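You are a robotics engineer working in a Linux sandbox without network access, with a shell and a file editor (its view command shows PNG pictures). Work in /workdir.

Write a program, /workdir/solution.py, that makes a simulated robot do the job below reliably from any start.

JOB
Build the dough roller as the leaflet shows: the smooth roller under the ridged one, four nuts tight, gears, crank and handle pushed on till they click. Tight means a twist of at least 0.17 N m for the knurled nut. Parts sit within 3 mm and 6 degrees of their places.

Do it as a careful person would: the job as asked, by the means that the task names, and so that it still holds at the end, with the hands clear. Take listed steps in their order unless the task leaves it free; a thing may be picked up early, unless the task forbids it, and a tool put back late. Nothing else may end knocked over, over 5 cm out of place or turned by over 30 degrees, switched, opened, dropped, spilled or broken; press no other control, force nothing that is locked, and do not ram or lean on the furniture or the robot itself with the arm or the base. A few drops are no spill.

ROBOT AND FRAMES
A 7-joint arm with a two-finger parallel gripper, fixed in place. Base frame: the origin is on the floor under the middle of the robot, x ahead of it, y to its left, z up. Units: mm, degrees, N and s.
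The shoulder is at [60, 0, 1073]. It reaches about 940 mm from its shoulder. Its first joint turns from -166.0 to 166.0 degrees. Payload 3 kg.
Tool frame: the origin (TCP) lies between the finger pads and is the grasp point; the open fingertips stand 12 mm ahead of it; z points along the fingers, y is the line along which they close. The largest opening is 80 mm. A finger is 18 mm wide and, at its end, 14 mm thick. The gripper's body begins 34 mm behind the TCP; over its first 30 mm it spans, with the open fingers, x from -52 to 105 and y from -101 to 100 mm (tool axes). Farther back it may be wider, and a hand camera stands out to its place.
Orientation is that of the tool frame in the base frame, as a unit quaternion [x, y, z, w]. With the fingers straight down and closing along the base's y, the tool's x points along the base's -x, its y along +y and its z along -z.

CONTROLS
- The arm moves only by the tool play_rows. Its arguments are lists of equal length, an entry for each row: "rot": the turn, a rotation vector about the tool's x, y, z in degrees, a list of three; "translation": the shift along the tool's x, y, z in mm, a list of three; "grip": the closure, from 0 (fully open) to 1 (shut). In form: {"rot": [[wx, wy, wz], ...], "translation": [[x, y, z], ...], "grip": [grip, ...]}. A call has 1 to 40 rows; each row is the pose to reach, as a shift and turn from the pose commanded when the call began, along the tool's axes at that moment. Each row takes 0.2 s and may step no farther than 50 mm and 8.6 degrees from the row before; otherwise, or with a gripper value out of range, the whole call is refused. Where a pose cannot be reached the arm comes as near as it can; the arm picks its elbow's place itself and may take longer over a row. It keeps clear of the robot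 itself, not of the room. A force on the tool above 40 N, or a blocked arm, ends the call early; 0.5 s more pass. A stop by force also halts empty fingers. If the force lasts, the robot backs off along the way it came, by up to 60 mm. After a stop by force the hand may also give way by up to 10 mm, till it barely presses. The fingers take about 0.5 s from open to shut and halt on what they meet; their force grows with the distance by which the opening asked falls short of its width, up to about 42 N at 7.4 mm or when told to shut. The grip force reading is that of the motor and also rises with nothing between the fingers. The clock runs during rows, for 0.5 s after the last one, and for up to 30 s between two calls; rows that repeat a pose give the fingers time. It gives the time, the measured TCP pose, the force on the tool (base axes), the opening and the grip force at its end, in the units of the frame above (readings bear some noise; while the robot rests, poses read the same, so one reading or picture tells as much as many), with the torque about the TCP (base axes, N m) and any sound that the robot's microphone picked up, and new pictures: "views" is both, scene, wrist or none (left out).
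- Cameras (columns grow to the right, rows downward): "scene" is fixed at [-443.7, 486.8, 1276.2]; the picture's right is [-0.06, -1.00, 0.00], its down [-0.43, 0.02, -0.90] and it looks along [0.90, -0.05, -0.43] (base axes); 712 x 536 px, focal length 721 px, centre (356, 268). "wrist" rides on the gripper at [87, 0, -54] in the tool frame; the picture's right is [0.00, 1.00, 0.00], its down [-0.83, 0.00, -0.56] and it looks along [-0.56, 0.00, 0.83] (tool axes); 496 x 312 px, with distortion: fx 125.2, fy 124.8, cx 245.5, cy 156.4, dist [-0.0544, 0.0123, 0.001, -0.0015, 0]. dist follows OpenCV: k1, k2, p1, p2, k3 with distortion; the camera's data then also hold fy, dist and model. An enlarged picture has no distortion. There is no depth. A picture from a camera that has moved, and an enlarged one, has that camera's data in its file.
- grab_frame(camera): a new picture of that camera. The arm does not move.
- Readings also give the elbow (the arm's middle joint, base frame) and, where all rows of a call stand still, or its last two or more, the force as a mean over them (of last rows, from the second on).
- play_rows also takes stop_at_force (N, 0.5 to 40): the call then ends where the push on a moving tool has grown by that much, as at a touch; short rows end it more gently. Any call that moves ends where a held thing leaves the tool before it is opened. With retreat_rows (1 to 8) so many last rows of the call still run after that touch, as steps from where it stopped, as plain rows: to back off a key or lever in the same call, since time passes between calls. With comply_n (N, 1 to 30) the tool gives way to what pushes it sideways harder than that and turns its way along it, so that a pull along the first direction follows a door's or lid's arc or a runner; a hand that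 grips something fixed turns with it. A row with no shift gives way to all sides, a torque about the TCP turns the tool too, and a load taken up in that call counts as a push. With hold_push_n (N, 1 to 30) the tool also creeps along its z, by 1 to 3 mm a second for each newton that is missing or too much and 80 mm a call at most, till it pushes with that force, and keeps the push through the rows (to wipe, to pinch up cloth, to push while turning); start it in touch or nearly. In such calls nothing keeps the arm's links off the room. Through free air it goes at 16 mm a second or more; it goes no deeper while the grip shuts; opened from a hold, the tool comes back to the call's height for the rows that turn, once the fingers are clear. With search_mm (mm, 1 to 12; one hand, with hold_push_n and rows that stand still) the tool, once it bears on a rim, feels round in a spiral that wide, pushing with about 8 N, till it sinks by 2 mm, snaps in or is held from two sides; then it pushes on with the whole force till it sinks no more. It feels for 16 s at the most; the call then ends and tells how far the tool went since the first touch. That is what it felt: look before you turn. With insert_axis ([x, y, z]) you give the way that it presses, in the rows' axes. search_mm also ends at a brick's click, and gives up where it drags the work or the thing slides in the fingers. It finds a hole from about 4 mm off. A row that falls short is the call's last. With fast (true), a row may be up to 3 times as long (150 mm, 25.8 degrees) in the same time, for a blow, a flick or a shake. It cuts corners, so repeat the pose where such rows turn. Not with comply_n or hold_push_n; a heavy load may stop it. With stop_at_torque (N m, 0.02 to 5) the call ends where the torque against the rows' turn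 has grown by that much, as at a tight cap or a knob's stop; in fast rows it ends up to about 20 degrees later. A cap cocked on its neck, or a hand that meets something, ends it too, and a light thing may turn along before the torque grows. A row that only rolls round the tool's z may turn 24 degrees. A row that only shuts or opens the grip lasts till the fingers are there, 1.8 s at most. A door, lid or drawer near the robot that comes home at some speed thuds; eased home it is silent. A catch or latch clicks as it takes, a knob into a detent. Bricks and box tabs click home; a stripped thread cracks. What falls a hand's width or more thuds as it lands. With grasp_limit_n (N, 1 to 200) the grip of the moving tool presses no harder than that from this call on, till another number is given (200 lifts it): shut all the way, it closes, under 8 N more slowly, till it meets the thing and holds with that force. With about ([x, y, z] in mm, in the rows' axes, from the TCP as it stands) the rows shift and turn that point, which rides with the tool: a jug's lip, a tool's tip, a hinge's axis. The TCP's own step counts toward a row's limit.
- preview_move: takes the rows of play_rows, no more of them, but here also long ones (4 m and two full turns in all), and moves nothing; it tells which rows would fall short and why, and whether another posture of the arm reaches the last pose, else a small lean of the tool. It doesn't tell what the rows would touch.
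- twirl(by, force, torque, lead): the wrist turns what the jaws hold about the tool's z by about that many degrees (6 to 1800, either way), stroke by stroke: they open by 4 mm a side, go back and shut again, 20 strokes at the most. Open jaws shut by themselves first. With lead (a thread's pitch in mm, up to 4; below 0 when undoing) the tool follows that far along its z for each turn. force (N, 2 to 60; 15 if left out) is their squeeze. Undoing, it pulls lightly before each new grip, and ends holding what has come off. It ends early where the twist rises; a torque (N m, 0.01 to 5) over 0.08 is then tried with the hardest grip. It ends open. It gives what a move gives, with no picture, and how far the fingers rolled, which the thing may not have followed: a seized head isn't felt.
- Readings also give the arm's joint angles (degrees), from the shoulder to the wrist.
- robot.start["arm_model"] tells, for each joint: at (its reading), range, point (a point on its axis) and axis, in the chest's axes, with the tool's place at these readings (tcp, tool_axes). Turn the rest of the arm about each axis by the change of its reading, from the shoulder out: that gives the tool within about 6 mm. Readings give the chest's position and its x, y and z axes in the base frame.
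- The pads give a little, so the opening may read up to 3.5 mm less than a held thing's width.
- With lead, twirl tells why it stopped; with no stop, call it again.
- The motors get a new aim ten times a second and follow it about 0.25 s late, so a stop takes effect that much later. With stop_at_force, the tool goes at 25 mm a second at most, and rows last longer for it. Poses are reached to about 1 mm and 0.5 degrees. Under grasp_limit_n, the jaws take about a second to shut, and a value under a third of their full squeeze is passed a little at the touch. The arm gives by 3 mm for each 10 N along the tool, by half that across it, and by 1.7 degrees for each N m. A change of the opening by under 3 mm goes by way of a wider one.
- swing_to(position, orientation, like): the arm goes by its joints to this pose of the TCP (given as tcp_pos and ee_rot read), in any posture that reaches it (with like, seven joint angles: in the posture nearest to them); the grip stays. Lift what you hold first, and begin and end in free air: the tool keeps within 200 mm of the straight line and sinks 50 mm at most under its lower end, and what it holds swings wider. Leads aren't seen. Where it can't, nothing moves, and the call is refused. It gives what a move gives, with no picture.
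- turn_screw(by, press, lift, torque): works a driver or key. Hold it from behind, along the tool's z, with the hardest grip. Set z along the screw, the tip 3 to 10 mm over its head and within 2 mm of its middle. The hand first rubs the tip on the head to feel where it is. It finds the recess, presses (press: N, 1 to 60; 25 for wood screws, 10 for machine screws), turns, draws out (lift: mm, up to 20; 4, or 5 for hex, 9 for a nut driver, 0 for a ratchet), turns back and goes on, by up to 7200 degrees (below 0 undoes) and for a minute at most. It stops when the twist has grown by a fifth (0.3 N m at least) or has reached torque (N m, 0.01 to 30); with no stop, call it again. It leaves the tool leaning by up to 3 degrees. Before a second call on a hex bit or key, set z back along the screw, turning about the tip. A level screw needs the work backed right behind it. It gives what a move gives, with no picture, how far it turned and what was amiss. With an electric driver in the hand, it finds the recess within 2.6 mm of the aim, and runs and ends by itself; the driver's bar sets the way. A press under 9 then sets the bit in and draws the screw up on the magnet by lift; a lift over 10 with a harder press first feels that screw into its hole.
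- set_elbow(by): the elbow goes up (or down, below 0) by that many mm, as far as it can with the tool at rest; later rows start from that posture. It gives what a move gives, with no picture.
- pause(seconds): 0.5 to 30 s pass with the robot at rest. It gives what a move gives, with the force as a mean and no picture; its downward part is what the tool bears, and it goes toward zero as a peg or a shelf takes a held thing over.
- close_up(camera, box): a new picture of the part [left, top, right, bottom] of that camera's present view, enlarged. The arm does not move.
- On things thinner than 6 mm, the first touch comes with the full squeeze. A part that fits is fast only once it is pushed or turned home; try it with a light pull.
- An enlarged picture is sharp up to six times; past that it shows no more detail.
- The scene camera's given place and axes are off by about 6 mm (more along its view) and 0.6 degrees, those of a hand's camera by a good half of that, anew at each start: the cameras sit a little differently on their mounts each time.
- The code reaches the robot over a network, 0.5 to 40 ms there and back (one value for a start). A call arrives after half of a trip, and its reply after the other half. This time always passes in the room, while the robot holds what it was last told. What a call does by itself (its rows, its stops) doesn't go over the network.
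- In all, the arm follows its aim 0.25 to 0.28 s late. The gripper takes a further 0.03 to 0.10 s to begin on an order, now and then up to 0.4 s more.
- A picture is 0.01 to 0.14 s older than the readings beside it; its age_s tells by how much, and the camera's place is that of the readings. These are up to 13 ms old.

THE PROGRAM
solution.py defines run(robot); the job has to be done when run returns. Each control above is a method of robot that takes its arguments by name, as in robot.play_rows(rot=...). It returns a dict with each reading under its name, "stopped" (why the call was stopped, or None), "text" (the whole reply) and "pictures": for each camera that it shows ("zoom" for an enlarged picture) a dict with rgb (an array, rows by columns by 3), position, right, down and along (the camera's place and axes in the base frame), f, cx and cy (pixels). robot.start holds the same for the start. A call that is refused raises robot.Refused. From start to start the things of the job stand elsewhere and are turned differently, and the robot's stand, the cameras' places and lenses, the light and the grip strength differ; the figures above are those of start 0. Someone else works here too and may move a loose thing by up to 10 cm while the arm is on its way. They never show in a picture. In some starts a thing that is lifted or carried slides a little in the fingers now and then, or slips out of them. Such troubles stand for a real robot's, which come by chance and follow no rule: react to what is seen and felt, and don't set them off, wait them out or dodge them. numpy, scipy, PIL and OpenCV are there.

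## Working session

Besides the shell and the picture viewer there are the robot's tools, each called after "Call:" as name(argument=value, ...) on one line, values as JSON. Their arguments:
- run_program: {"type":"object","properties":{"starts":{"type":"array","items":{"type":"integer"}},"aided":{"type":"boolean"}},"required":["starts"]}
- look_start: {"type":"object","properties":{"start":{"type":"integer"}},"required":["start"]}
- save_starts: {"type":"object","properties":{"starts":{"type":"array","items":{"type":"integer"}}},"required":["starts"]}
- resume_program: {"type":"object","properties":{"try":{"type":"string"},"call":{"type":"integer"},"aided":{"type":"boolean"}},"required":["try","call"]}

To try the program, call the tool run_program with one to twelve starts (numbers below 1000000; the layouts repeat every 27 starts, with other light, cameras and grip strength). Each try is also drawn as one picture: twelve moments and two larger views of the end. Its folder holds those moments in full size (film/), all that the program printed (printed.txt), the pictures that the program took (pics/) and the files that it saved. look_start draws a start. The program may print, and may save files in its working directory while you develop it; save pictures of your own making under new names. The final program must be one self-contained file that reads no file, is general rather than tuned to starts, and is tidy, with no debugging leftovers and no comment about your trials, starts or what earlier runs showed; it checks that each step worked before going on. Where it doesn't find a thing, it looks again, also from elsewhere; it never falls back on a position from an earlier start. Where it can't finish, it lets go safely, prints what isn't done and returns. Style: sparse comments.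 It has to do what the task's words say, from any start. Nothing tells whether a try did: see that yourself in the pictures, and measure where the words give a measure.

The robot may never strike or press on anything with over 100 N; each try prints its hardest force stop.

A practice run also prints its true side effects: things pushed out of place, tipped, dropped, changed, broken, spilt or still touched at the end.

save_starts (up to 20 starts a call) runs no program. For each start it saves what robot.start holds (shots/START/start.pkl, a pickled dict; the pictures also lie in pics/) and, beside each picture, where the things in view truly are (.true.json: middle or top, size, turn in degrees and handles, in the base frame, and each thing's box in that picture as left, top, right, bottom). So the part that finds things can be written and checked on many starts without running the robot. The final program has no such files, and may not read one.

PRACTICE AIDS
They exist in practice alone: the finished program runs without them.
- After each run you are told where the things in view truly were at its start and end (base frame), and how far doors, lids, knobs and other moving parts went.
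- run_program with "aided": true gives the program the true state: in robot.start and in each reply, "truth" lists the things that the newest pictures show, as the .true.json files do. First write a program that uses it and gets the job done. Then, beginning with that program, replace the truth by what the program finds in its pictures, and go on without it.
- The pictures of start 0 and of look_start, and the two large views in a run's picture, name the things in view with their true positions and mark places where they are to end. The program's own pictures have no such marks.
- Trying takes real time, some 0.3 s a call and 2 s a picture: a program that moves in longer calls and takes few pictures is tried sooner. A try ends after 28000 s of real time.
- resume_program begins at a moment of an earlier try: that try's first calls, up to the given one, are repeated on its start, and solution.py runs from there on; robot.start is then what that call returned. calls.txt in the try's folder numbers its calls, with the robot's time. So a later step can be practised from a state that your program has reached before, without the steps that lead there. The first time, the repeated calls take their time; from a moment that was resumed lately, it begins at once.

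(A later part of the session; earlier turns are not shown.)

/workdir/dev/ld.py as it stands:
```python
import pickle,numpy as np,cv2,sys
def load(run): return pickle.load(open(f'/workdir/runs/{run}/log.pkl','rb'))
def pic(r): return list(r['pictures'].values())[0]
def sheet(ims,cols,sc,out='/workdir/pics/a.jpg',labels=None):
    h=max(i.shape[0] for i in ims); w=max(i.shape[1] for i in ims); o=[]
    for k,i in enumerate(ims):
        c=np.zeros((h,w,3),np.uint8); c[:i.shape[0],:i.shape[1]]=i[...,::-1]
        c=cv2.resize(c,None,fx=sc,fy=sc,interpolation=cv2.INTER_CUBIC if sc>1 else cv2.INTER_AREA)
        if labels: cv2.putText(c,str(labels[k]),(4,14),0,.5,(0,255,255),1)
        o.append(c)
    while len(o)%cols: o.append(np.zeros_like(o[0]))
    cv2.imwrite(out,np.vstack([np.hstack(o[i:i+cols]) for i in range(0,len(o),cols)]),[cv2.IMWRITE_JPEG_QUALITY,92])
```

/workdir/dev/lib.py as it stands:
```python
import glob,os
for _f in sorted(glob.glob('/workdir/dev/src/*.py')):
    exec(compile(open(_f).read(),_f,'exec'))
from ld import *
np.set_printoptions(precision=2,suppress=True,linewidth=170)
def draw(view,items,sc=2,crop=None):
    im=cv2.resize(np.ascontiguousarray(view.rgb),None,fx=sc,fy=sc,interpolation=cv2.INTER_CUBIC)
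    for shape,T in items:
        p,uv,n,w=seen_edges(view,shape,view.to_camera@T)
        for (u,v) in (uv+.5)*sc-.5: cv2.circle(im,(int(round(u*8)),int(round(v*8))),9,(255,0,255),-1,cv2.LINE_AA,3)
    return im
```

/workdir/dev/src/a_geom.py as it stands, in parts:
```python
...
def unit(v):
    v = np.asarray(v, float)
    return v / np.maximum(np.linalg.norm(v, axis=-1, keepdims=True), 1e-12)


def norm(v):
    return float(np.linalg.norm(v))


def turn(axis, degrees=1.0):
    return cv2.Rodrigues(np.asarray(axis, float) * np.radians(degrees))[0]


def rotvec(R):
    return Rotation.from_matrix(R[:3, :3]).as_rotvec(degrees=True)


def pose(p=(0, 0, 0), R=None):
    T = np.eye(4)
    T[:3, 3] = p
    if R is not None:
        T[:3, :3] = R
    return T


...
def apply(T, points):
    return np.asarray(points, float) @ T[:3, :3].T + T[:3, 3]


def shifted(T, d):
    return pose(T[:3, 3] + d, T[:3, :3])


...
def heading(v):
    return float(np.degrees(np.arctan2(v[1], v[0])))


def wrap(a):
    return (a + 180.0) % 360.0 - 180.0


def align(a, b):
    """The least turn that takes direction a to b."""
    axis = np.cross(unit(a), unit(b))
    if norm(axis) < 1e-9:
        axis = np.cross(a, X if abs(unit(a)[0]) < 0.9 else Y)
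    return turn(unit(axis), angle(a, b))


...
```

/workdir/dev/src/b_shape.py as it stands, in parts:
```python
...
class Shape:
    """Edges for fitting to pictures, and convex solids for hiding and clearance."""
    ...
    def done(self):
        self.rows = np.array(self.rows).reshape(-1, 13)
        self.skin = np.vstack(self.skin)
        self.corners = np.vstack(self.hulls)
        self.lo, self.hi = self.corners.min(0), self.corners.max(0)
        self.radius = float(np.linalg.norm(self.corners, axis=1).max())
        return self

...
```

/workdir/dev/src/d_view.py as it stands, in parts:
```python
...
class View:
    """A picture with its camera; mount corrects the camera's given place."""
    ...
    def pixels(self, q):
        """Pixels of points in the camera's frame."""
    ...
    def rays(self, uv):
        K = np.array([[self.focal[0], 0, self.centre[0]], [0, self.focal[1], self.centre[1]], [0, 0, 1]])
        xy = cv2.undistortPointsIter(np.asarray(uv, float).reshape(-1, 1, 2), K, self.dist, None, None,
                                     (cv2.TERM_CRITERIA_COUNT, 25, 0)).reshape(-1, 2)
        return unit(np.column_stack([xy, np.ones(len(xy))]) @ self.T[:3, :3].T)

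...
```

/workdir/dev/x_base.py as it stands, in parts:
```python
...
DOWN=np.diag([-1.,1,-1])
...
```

```bash
cd /workdir/dev; cat > src/f_arm.py <<'E'
# ---------------------------------------------------------------- arm

CAMERA = np.array([87.0, 0.0, -53.0])
SIGHT = unit([-0.56, 0.0, 0.83])
BODY = [((-20, -103, -128), (20, 103, -34)), ((-44, -44, -255), (44, 44, -100)), ((-32, -32, -100), (32, 32, -86)),
        ((-52, -17, -85), (-29, 17, -39)), ((69, -15, -82), (107, 15, -41)),
        ((28, -6, -100), (52, 6, -75)), ((50, -6, -90), (76, 6, -64))]


def hand_boxes(opening):
    """Low and high corners of the hand's boxes in the tool's frame; the first four are the fingers."""
    w = opening / 2
    fingers = [((-9, w, -8), (9, w + 14, 12)), ((-9, -w - 14, -8), (9, -w, 12)),
               ((-10.5, w + 1, -34), (10.5, w + 26, -8)), ((-10.5, -w - 26, -34), (10.5, -w - 1, -8))]
    return np.array(fingers + BODY, float)


def hand_shape(opening):
    s = Shape()
    for lo, hi in hand_boxes(opening)[:5]:
        s.box(lo, hi, edges=False)
    return s.done()


def spin_and_lean(R):
    lean = align(-Z, R[:3, 2])
    return heading(-(lean.T @ R[:3, :3])[:, 0]), rotvec(lean)


def tool_axes(spin, lean=(0, 0, 0)):
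    return turn(lean) @ turn(Z, spin) @ DOWN


class Kinematics:
    def __init__(self, start):
        model = start['arm_model']
        chest = pose(start['chest position'], np.array(start['chest axes']).T)
        self.rest = np.array(model['at'], float)
        self.range = np.array(model['range'], float)
        self.range[3, 0] = 30.0
        self.points = apply(chest, model['point'])
        self.axes = unit(np.array(model['axis']) @ chest[:3, :3].T)
        self.tool = pose(start['tcp_pos'], Rotation.from_quat(start['ee_rot']).as_matrix())
        self.shoulder = self.points[0]

    def forward(self, q):
        R, t = np.tile(np.eye(3), (len(q), 1, 1)), np.zeros((len(q), 3))
        points, axes = [], []
        for j in range(7):
            points.append(R @ self.points[j] + t)
            axes.append(R @ self.axes[j])
            R = R @ Rotation.from_rotvec(np.radians(q[:, j] - self.rest[j])[:, None] * self.axes[j]).as_matrix()
            t = points[-1] - R @ self.points[j]
        return R @ self.tool[:3, :3], R @ self.tool[:3, 3] + t, np.stack(points, 1), np.stack(axes, 1)

    def solve(self, poses):
        """Joint angles, room to the joints' ends (below 0: out of reach), and the joints' places."""
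        poses = np.asarray(poses).reshape(-1, 4, 4)
        q = np.tile([0.0, 25, 0, 105, 0, 50, 0], (len(poses), 1))
        q[:, 0] = [heading(T[:3, 3] - 150 * T[:3, 2] - self.shoulder) for T in poses]
        q[:, 6] = wrap(q[:, 0] - [spin_and_lean(T)[0] for T in poses] + 45) - 45
        for _ in range(22):
            R, p, points, axes = self.forward(q)
            miss = np.hstack([(poses[:, :3, 3] - p) / 300,
                              Rotation.from_matrix(poses[:, :3, :3] @ R.transpose(0, 2, 1)).as_rotvec()])
            J = np.concatenate([np.cross(axes, p[:, None] - points) / 300, axes], 2) * np.array([1, 1, .6, 1, 1, 1, 1])[:, None]
            step = (J @ np.linalg.solve(J.transpose(0, 2, 1) @ J + 1e-3 * np.eye(6), miss[..., None]))[..., 0]
            step = np.degrees(step) * [1, 1, .6, 1, 1, 1, 1]
            q = np.clip(q + step / np.maximum(1, np.abs(step).max(1, keepdims=True) / 20), *self.range.T)
        room = np.minimum(q - self.range[:, 0], self.range[:, 1] - q).min(1)
        error = 300 * np.linalg.norm(miss, axis=1)
        return q, np.where(error < 1, room, -error), points


def between(A, B, count):
    turning = rotvec(B[:3, :3] @ A[:3, :3].T)
    return [pose(A[:3, 3] + k * (B[:3, 3] - A[:3, 3]), turn(turning * k) @ A[:3, :3])
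            for k in (np.arange(count) + 1) / count]


def line(A, B, step=40.0):
    return between(A, B, int(max(norm(B[:3, 3] - A[:3, 3]) / step, norm(rotvec(inv(A) @ B)) / 8)) + 1)


class Arm:
    def __init__(self, robot):
        self.robot = robot
        self.kinematics = Kinematics(robot.start)
        self.mount = np.eye(4)
        self.sounds = []
        self.take(robot.start)
        self.closure = float(np.clip(1 - self.width / 80, 0, 1))

    def take(self, reply):
        self.T = pose(reply['tcp_pos'], Rotation.from_quat(reply['ee_rot']).as_matrix())
        self.width = reply['grip_width']
        self.force = np.array(reply['wrist_force'], float)
        self.moment = np.array(reply['moment'], float)
        self.q = np.array(reply['joint angles'], float)
        self.stopped = reply.get('stopped')
        self.text = reply.get('text', '')
        self.sounds += [row for row in self.text.lower().splitlines() if row.startswith(('sound', 'heard'))]
        return not self.stopped

    def play(self, poses, **options):
        """Runs through these tool poses; false if the robot stopped on the way."""
        while poses:
            back = inv(self.T)
            rows, poses = [back @ T for T in poses[:40]], poses[40:]
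            if poses:
                poses = line(inv(back) @ rows[-1], poses[0], 20) + poses[1:]
            if not self.take(self.robot.play_rows(rot=[rotvec(D).tolist() for D in rows],
                                                  translation=[D[:3, 3].tolist() for D in rows],
                                                  grip=[self.closure] * len(rows), **options)):
                return False
        return True

    def move(self, T, step=40.0, **options):
        return self.play(line(self.T, T, step), **options)

    def shift(self, d, step=40.0, **options):
        return self.move(shifted(self.T, d), step, **options)

    def off(self, T):
        return norm(T[:3, 3] - self.T[:3, 3]), norm(rotvec(inv(T) @ self.T))

    def settle(self, T, within=0.8, tries=3):
        for _ in range(tries):
            far, turned = self.off(T)
            if far < within and turned < 0.4:
                return
            self.move(T)

    def aim_opening(self, opening):
        self.closure = float(np.clip(1 - opening / 80, 0, 1))

    def grip(self, opening, **options):
        self.aim_opening(opening)
        self.play([self.T], **options)

    def across(self, A, B, spin_a, spin_b):
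        """Rows from A to B round the shoulder; spin is the hand's turn from the arm's direction."""
        centre = self.kinematics.shoulder
        ends = []
        for T, near in ((A, spin_a), (B, spin_b)):
            d = T[:3, 3] - centre
            spin, lean = spin_and_lean(T)
            spin = near + wrap(spin - heading(d) - near)
            ends.append(np.array([heading(d), norm(d[:2]), d[2], spin, *(turn(Z, -heading(d)) @ lean)]))

        def at(k):
            s = ends[0] + k * (ends[1] - ends[0])
            about = turn(Z, s[0])
            return pose(centre + about @ [s[1], 0, s[2]], about @ tool_axes(s[3], s[4:]))

        probe = [at(k) for k in np.linspace(0, 1, 7)]
        need = max(max(norm(a[:3, 3] - b[:3, 3]) / 46, norm(rotvec(inv(a) @ b)) / 8) for a, b in zip(probe, probe[1:]))
        steps = np.ones(int(6 * need) + 1)
        if len(steps) > 2:
            steps = np.concatenate([[0.5], steps[1:], [0.5]])
        return [at(k) for k in np.cumsum(steps) / steps.sum()]

    def picture(self, points, zoom=6.0):
        """An enlarged picture of the hand's camera round these points."""
        q = (apply(inv(self.T), points) - CAMERA) @ np.column_stack([Y, np.cross(SIGHT, Y), SIGHT])
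        xy = q[:, :2] / np.maximum(q[:, 2:], 20)
        r2 = np.minimum((xy ** 2).sum(1, keepdims=True), 4)
        camera = self.camera
        uv = xy * (1 + r2 * (camera.dist[0] + r2 * camera.dist[1])) * camera.focal + camera.centre
        size = np.array([camera.width, camera.height], float)
        uv = np.clip(uv, 0, size)
        half = size / 2 * np.clip((np.ptp(uv, axis=0) / size).max(), 1 / zoom, 0.95)
        middle = np.clip((uv.min(0) + uv.max(0)) / 2, half, size - half)
        reply = self.robot.close_up(camera='wrist', box=[*(middle - half).tolist(), *(middle + half).tolist()])
        return View(reply['pictures']['zoom'], self.mount, [(hand_shape(self.width), self.T, 1.5)])


E
python3 - <<'E'
s=open('/workdir/dev/src/f_arm.py').read()
s=s.replace("        self.mount = np.eye(4)\n","        self.camera = View(robot.start['pictures']['wrist'])\n        self.mount = np.eye(4)\n")
open('/workdir/dev/src/f_arm.py','w').write(s)
E
cat > src/e_search.py <<'E'
# ---------------------------------------------------------------- finding things


def colours(view):
    """Masks of the kit's colours, after taking the cast from the bright, pale background."""
    if not hasattr(view, 'masks'):
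        rgb = cv2.GaussianBlur(view.rgb.astype(np.float32), (0, 0), 0.7)
        top, low = rgb.max(2), rgb.min(2)
        pale = (top - low < 0.3 * top) & (top < 250) & (top > 0.5 * np.percentile(top, 90))
        white = np.median(rgb[pale], axis=0) if pale.mean() > 0.03 else np.full(3, 180.0)
        hue, sat, value = cv2.split(cv2.cvtColor((rgb / white).astype(np.float32), cv2.COLOR_RGB2HSV))
        hue = np.where(hue > 300, hue - 360, hue)
        view.masks = {
            'green': (hue > 95) & (hue < 172) & (sat > 0.2),
            'yellow': (hue > 34) & (hue < 80) & (sat > 0.33),
            'red': (hue < 12) & (sat > 0.3),
            'brown': (hue > 9) & (hue < 37) & (sat > 0.22),
            'black': (value < 0.45) & ((sat < 0.35) | (value < 0.15)),
            'pale': (sat < 0.28) & (value > 0.3),
        }
    return view.masks


def silhouette(view, shape, T, scale=1.0):
    mask = np.zeros((int(view.height * scale), int(view.width * scale)), np.uint8)
    for hull in shape.hulls:
        q = apply(view.to_camera @ T, hull)
        if (q[:, 2] > 10).all():
            uv = np.clip(view.pixels(q) * scale, -4000, 4000)
            cv2.fillConvexPoly(mask, cv2.convexHull(np.round(uv * 8).astype(np.int32)), 1, shift=3)
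    return mask.astype(bool)


def find_base(view, toward, heights):
    """Rough pose of the green base in one picture, its label facing toward."""
    green = cv2.morphologyEx(colours(view)['green'].astype(np.uint8), cv2.MORPH_CLOSE, np.ones((5, 5), np.uint8))
    green = cv2.morphologyEx(green, cv2.MORPH_OPEN, np.ones((5, 5), np.uint8))
    count, labels, stats, centres = cv2.connectedComponentsWithStats(green)
    plate = Shape().box((-100, -75, 0), (100, 75, PLATE), edges=False).done()
    best = (0.0, None)
    for i in 1 + np.argsort(-stats[1:, cv2.CC_STAT_AREA])[:6]:
        blob = labels == i
        ray = view.rays(centres[i])[0]
        if ray[2] > -0.1:
            continue

        def overlap(x):
            mask = silhouette(view, plate, pose(x[:3], turn(Z, x[3])))
            return (mask & blob).sum() / (mask | blob).sum()

        guesses = [np.array([*(view.eye + ray * (z + 10 - view.eye[2]) / ray[2] - 10 * Z), yaw])
                   for z in heights for yaw in range(0, 180, 15)]
        x = max(guesses, key=overlap)
        score = overlap(x)
        for step in (8, 8, 4, 4, 2) if score > 0.3 else ():
            for d in ([1, 0, 0, 0], [0, 1, 0, 0], [0, 0, 0, 0.7], [*(2 * ray), 0]):
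                for trial in (x + step * np.array(d), x - step * np.array(d)):
                    if overlap(trial) > score:
                        x, score = trial, overlap(trial)
        if score > best[0] and norm(x[:2] - toward[:2]) < 950:
            facing = turn(Z, x[3]) @ Y @ (x[:3] - toward) > 0
            best = (score, pose(x[:3], turn(Z, x[3] + (0 if facing else 180))))
    return best


E
cat > t_base.py <<'E'
from lib import *
import json,time
for s in range(20):
    d=pickle.load(open(f'../shots/{s}/start.pkl','rb')); L=json.load(open(f'../shots/{s}/pics/000_scene.true.json'))['things']
    g=[t for t in L if t['name']=='guard plate'][0]; K=pose([*g['centre'][:2],752],turn(Z,g['yaw']))@pose([290,25,0])
    o=[]
    for c in('scene','wrist'):
        t=time.time(); sc,T=find_base(View(d['pictures'][c]),np.array([60,0,1073.]),range(660,880,30))
        o+=[round(sc,2),None if T is None else ((inv(K)@T)[:3,3].round(),round(rotvec(inv(K)@T)[2]))]
    print(s,*o,round(time.time()-t,1))
E
python3 t_base.py
```

```text
0 0.72 (array([12.,  2., -6.]), 1) 0.92 (array([  4.,  42., -40.]), -1) 0.1
1 0.94 (array([-61.,  69., -14.]), 0) 0.93 (array([  2.,  51., -43.]), 0) 0.2
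2 0.92 (array([ 92.,  63., -45.]), 0) 0.82 (array([ 106.,   60., -111.]), -93) 0.2
3 0.95 (array([-48.,  31., -25.]), 0) 0.35 (array([ 36.,  59., -49.]), -42) 0.2
4 0.94 (array([-75.,  52., -48.]), 0) 0.92 (array([ 46.,  63., -51.]), 0) 0.2
5 0.94 (array([-84.,  65., -25.]), 0) 0.96 (array([ 28.,  42., -51.]), 0) 0.2
6 0.92 (array([ 52.,  38., -34.]), 0) 0.91 (array([-16.,  66., -36.]), 0) 0.1
7 0.95 (array([-37.,  40.,  -8.]), -1) 0.96 (array([  6.,  -2., -12.]), 0) 0.2
8 0.95 (array([-43.,  22., -15.]), 0) 0.61 (array([  69.,   88., -110.]), -86) 0.2
9 0.94 (array([-65.,  71., -37.]), 0) 0.95 (array([ 58.,  48., -53.]), 1) 0.2
10 0.8 (array([ 81.,  40., -25.]), 0) 0.97 (array([ 17.,  19., -32.]), 0) 0.2
11 0.91 (array([-71.,  57., -39.]), 0) 0.62 (array([ 41.,   1., -88.]), 34) 0.1
12 0.98 (array([-52.,  20., -23.]), 0) 0.76 (array([ 17.,  42., -43.]), 0) 0.2
13 0.94 (array([-85.,  62., -74.]), 0) 0.96 (array([ 22.,  13., -31.]), 0) 0.3
14 0.93 (array([ 51.,  64., -43.]), 0) 0.77 (array([  77.,   61., -134.]), 81) 0.3
15 0.85 (array([100.,  60., -51.]), 0) 0.26 (array([ 89.,  55., -92.]), -75) 0.2
16 0.81 (array([160., 120., -66.]), 0) 0.71 (array([-71.,  88., -89.]), 1) 0.2
17 0.95 (array([ 48.,  32., -17.]), 0) 0.74 (array([ 36.,  20., -69.]), 0) 0.3
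18 0.94 (array([ 62.,  42., -24.]), 0) 0.93 (array([ 34.,  27., -47.]), 3) 0.2
19 0.98 (array([-46.,  15., -21.]), 0) 0.95 (array([ 49.,  43., -37.]), 0) 0.2
```

```bash
cd /workdir/dev; wc -l src/*; cat src/a_geom.py src/b_shape.py src/c_parts.py
```

```text
   81 src/a_geom.py
  126 src/b_shape.py
   81 src/c_parts.py
  155 src/d_view.py
   65 src/e_search.py
  178 src/f_arm.py
  686 total
"""Builds the dough roller of the leaflet. Units: mm, degrees, N."""
import itertools

import cv2
import numpy as np
from scipy.spatial.transform import Rotation

cv2.setNumThreads(1)

# ---------------------------------------------------------------- frames

X, Y, Z = np.eye(3)
DOWN = np.diag([-1.0, 1.0, -1.0])


def unit(v):
    v = np.asarray(v, float)
    return v / np.maximum(np.linalg.norm(v, axis=-1, keepdims=True), 1e-12)


def norm(v):
    return float(np.linalg.norm(v))


def turn(axis, degrees=1.0):
    return cv2.Rodrigues(np.asarray(axis, float) * np.radians(degrees))[0]


def rotvec(R):
    return Rotation.from_matrix(R[:3, :3]).as_rotvec(degrees=True)


def pose(p=(0, 0, 0), R=None):
    T = np.eye(4)
    T[:3, 3] = p
    if R is not None:
        T[:3, :3] = R
    return T


def twist(x):
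    return pose(x[:3], turn(x[3:6]))


def inv(T):
    return pose(-T[:3, :3].T @ T[:3, 3], T[:3, :3].T)


def apply(T, points):
    return np.asarray(points, float) @ T[:3, :3].T + T[:3, 3]


def shifted(T, d):
    return pose(T[:3, 3] + d, T[:3, :3])


def angle(a, b):
    return float(np.degrees(np.arccos(np.clip(unit(a) @ unit(b), -1, 1))))


def heading(v):
    return float(np.degrees(np.arctan2(v[1], v[0])))


def wrap(a):
    return (a + 180.0) % 360.0 - 180.0


def align(a, b):
    """The least turn that takes direction a to b."""
    axis = np.cross(unit(a), unit(b))
    if norm(axis) < 1e-9:
        axis = np.cross(a, X if abs(unit(a)[0]) < 0.9 else Y)
    return turn(unit(axis), angle(a, b))


def across(axis):
    a = unit(np.cross(axis, X if abs(axis[0]) < 0.9 else Y))
    return a, np.cross(axis, a)


# ---------------------------------------------------------------- shapes


class Shape:
    """Edges for fitting to pictures, and convex solids for hiding and clearance."""

    def __init__(self, step=3.0):
        self.step = step
        self.rows = []
        self.tubes = []
        self.solids = []
        self.hulls = []
        self.skin = []

    def edge(self, a, b, n1, n2=None, weight=1.0):
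        a, b = np.asarray(a, float), np.asarray(b, float)
        count = max(1, round(norm(b - a) / self.step) - 1)
        for k in (np.arange(count) + 1) / (count + 1):
            self.rows.append([*(a + k * (b - a)), *unit(b - a), *n1, *(n1 if n2 is None else n2), weight])
        return self

    def ring(self, centre, normal, radius, rim=False, weight=1.0, arc=None):
        """A circle on a face; a rim is also seen from the side."""
        a, b = across(normal)
        count = max(14, round(6.3 * radius / self.step))
        for t in np.arange(count) * 2 * np.pi / count:
            out = np.cos(t) * a + np.sin(t) * b
            if arc is None or out @ arc > 0.25:
                self.rows.append([*(np.asarray(centre) + radius * out), *np.cross(normal, out), *normal,
                                  *(out if rim else normal), weight])
        return self

    def solid(self, low, high, axis):
        """The convex prism between two like outlines."""
        mid = (low.mean(0) + high.mean(0)) / 2
        sides = unit(np.cross(np.roll(low, -1, 0) - low, axis))
        sides *= np.sign(((low - mid) * sides).sum(1))[:, None]
        normals = np.vstack([sides, -axis, axis])
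        self.solids.append((normals, (normals * np.vstack([low, low[0], high[0]])).sum(1)))
        self.hulls.append(np.vstack([low, high]))
        rim = np.vstack([np.linspace(p, q, int(norm(q - p) / 6) + 1, endpoint=False)
                         for p, q in zip(low, np.roll(low, -1, 0))])
        rise = high[0] - low[0]
        self.skin += [rim + k * rise for k in np.linspace(0, 1, int(norm(rise) / 6) + 2)]
        for k in np.linspace(0, 1, int(np.ptp(low, axis=0).max() / 20) + 2)[:-1]:
            inner = low.mean(0) + k * (rim[::2] - low.mean(0))
            self.skin += [inner, inner + rise]
        return sides

    def prism(self, outline, axis, length, edges=True, gap=None):
        low = np.asarray(outline, float)
        high = low + axis * length
        sides = self.solid(low, high, axis)
        start = len(self.rows)
        for i in range(len(low) if edges else 0):
            j = (i + 1) % len(low)
            self.edge(low[i], low[j], sides[i], -axis)
            self.edge(high[i], high[j], sides[i], axis)
            self.edge(low[i], high[i], sides[i], sides[i - 1])
        if gap:
            self.rows[start:] = [r for r in self.rows[start:] if not gap(r[:3])]
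        return self

    def box(self, lo, hi, **options):
        outline = [(lo[0], lo[1], lo[2]), (hi[0], lo[1], lo[2]), (hi[0], hi[1], lo[2]), (lo[0], hi[1], lo[2])]
        return self.prism(outline, Z, hi[2] - lo[2], **options)

    def tube(self, a, b, radius, ends=(True, True), weight=1.0, inset=1.5):
        a, b = np.asarray(a, float), np.asarray(b, float)
        axis = unit(b - a)
        p, q = across(axis)
        t = np.arange(12)[:, None] * np.pi / 6
        outline = radius * (np.cos(t) * p + np.sin(t) * q)
        self.solid(a + outline, b + outline, axis)
        count = max(2, round(norm(b - a) / self.step))
        if weight:
            self.tubes.append((np.linspace(a + inset * axis, b - inset * axis, count), axis, radius, weight))
        for shown, centre, normal in zip(ends, (a, b), (-axis, axis)):
            if shown:
                self.ring(centre, normal, radius, rim=True, weight=weight)
        return self

    def done(self):
        self.rows = np.array(self.rows).reshape(-1, 13)
        self.skin = np.vstack(self.skin)
        self.corners = np.vstack(self.hulls)
        self.lo, self.hi = self.corners.min(0), self.corners.max(0)
        self.radius = float(np.linalg.norm(self.corners, axis=1).max())
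        return self

    def hides(self, eye, points, grow=-0.4):
        """Which points lie behind the solids, all in the shape's frame."""
        hidden = np.zeros(len(points), bool)
        rays = points - eye
        for normals, offsets in self.solids:
            room = offsets + grow - normals @ eye
            rate = rays @ normals.T
            t = room / np.where(np.abs(rate) < 1e-9, 1e-9, rate)
            enter = np.where(rate < 0, t, 0).max(1)
            leave = np.where(rate >= 0, t, 1).min(1)
            hidden |= np.maximum(enter, 0) < np.minimum(leave, 1)
        return hidden

    def outline(self, eye):
        """Points, directions and weights of the edges seen from eye."""
        r = self.rows
        to_eye = unit(eye - r[:, :3])
        f1, f2 = (to_eye * r[:, 6:9]).sum(1), (to_eye * r[:, 9:12]).sum(1)
        keep = np.maximum(f1, f2) > 0.12
        crease = (np.minimum(f1, f2) > 0) & (f1 != f2)
        weight = r[:, 12] * np.where(crease, 0.4, 1.0)
        points, ways, weights = [r[keep, :3]], [r[keep, 3:6]], [weight[keep]]
        for centres, axis, radius, w in self.tubes:
            off = eye - centres[0]
            off = off - (off @ axis) * axis
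            if norm(off) > 1.5 * radius:
                c = radius / norm(off)
                for side in (-1, 1):
                    points.append(centres + radius * (c * unit(off) + side * np.sqrt(1 - c * c) * np.cross(axis, unit(off))))
                    ways.append(np.tile(axis, (len(centres), 1)))
                    weights.append(np.full(len(centres), w))
        points, ways, weights = np.vstack(points), np.vstack(ways), np.concatenate(weights)
        keep = ~self.hides(eye, points)
        return points[keep], ways[keep], weights[keep]


# ---------------------------------------------------------------- the kit
# The kit's frame: on the board under the middle of the base, x to the crank's side, y away from the label.

PLATE = 14.0
ROD_X, ROD_Y, ROD_TOP = 75.0, 27.0, 155.0
PEG_X, PEG_TOP, RAMP_Y, FEED_Y = 35.0, 24.0, -47.0, 49.0
LOWER, UPPER, CAP_TOP, GUARD_TOP = 69.0, 111.0, 135.0, 139.0
COLLAR, THROW = 89.0, 46.0
SIGNS = list(itertools.product((-1, 1), repeat=2))


def base_shape():
    s = Shape(4).box((-100, -75, 0), (100, 75, PLATE), gap=lambda p: p[2] < PLATE - 1 or min(abs(p[0]) - 95, abs(p[1]) - 70) > 0)
    for a, b in SIGNS:
        x, y = a * ROD_X, b * ROD_Y
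        s.tube((x, y, PLATE), (x, y, ROD_TOP - 1), 3, ends=(False, False), inset=8).ring((x, y, ROD_TOP), Z, 2.0, weight=0.6)
        x, y = a * PEG_X, (RAMP_Y if b < 0 else FEED_Y)
        s.tube((x, y, PLATE), (x, y, PEG_TOP), 3.5, ends=(False, False), weight=0.5, inset=3)
    return s.done()


def block_shape(height, notches):
    h = height / 2
    s = Shape(2.5).box((-8, -37, -h), (8, 37, h), gap=lambda p: abs(p[1]) < 6.5 and np.sign(p[2]) in notches)
    for side in (-1, 1):
        for y in (-ROD_Y, ROD_Y):
            s.ring((0, y, side * h), side * Z, 3.6)
        for end in notches:
            s.ring((side * 8, 0, end * h), side * X, 5.2, arc=-end * Z, weight=1.5)
    return s.done()


def feed_shape():
    s = Shape().box((-55, -22, -38), (55, 22, 38))
    for x in (-PEG_X, PEG_X):
        s.ring((x, 0, -38), -Z, 4.2)
    return s.done()


def ramp_shape(front=-3.0):
    s = Shape().prism([(-55, -22, -25), (-55, 22, -25), (-55, 22, 25), (-55, -22, front)], X, 110)
    for x in (-PEG_X, PEG_X):
        s.ring((x, 0, -25), -Z, 4.2)
    return s.done()


def roller_shape(radius, tip):
    s = Shape(2.5).tube((-65, 0, 0), (65, 0, 0), radius)
    s.tube((-85.5, 0, 0), (-65, 0, 0), 5, ends=(False, False)).ring((-85.5, 0, 0), -X, 3.7, rim=True)
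    s.tube((65, 0, 0), (85, 0, 0), 5, ends=(False, False)).tube((85, 0, 0), (COLLAR, 0, 0), 8.7)
    return s.tube((COLLAR, 0, 0), (tip, 0, 0), 4, ends=(False, False)).ring((tip, 0, 0), X, 2.7, rim=True).done()


def guard_shape():
    s = Shape().box((-86, -37, 0), (86, 37, 4), gap=lambda p: p[2] < 3).box((-34, -6, 4), (34, 6, 26), gap=lambda p: p[2] < 5)
    for a, b in SIGNS:
        s.ring((a * ROD_X, b * ROD_Y, 4), Z, 3.7)
    return s.done()


def nut_shape():
    s = Shape(2).tube((0, 0, -7), (0, 0, 7), 12)
    return s.ring((0, 0, 7), Z, 3.6, weight=1.5).ring((0, 0, -7), -Z, 3.6, weight=1.5).done()


def gear_shape():
    s = Shape(2.5).tube((-6, 0, 0), (6, 0, 0), 21.3, weight=0.5)
    return s.ring((-6, 0, 0), -X, 4.25, weight=2).ring((6, 0, 0), X, 4.25, weight=2).done()


def crank_shape():
    s = Shape(2).tube((0, 0, 0), (21, 0, 0), 11).ring((0, 0, 0), -X, 5.4)
    s.box((10, -53, -6), (17, -9.5, 6), gap=lambda p: p[1] > -11)
    return s.tube((17, -THROW, 0), (45, -THROW, 0), 3, ends=(False, False)).ring((45, -THROW, 0), X, 2.2, rim=True).done()


def handle_shape():
    s = Shape(2).tube((-22.5, 0, 0), (22.5, 0, 0), 9.5, ends=(True, False))
    return s.ring((22.5, 0, 0), X, 7.8, rim=True, weight=0.5).ring((-22.5, 0, 0), -X, 3.3).done()
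```

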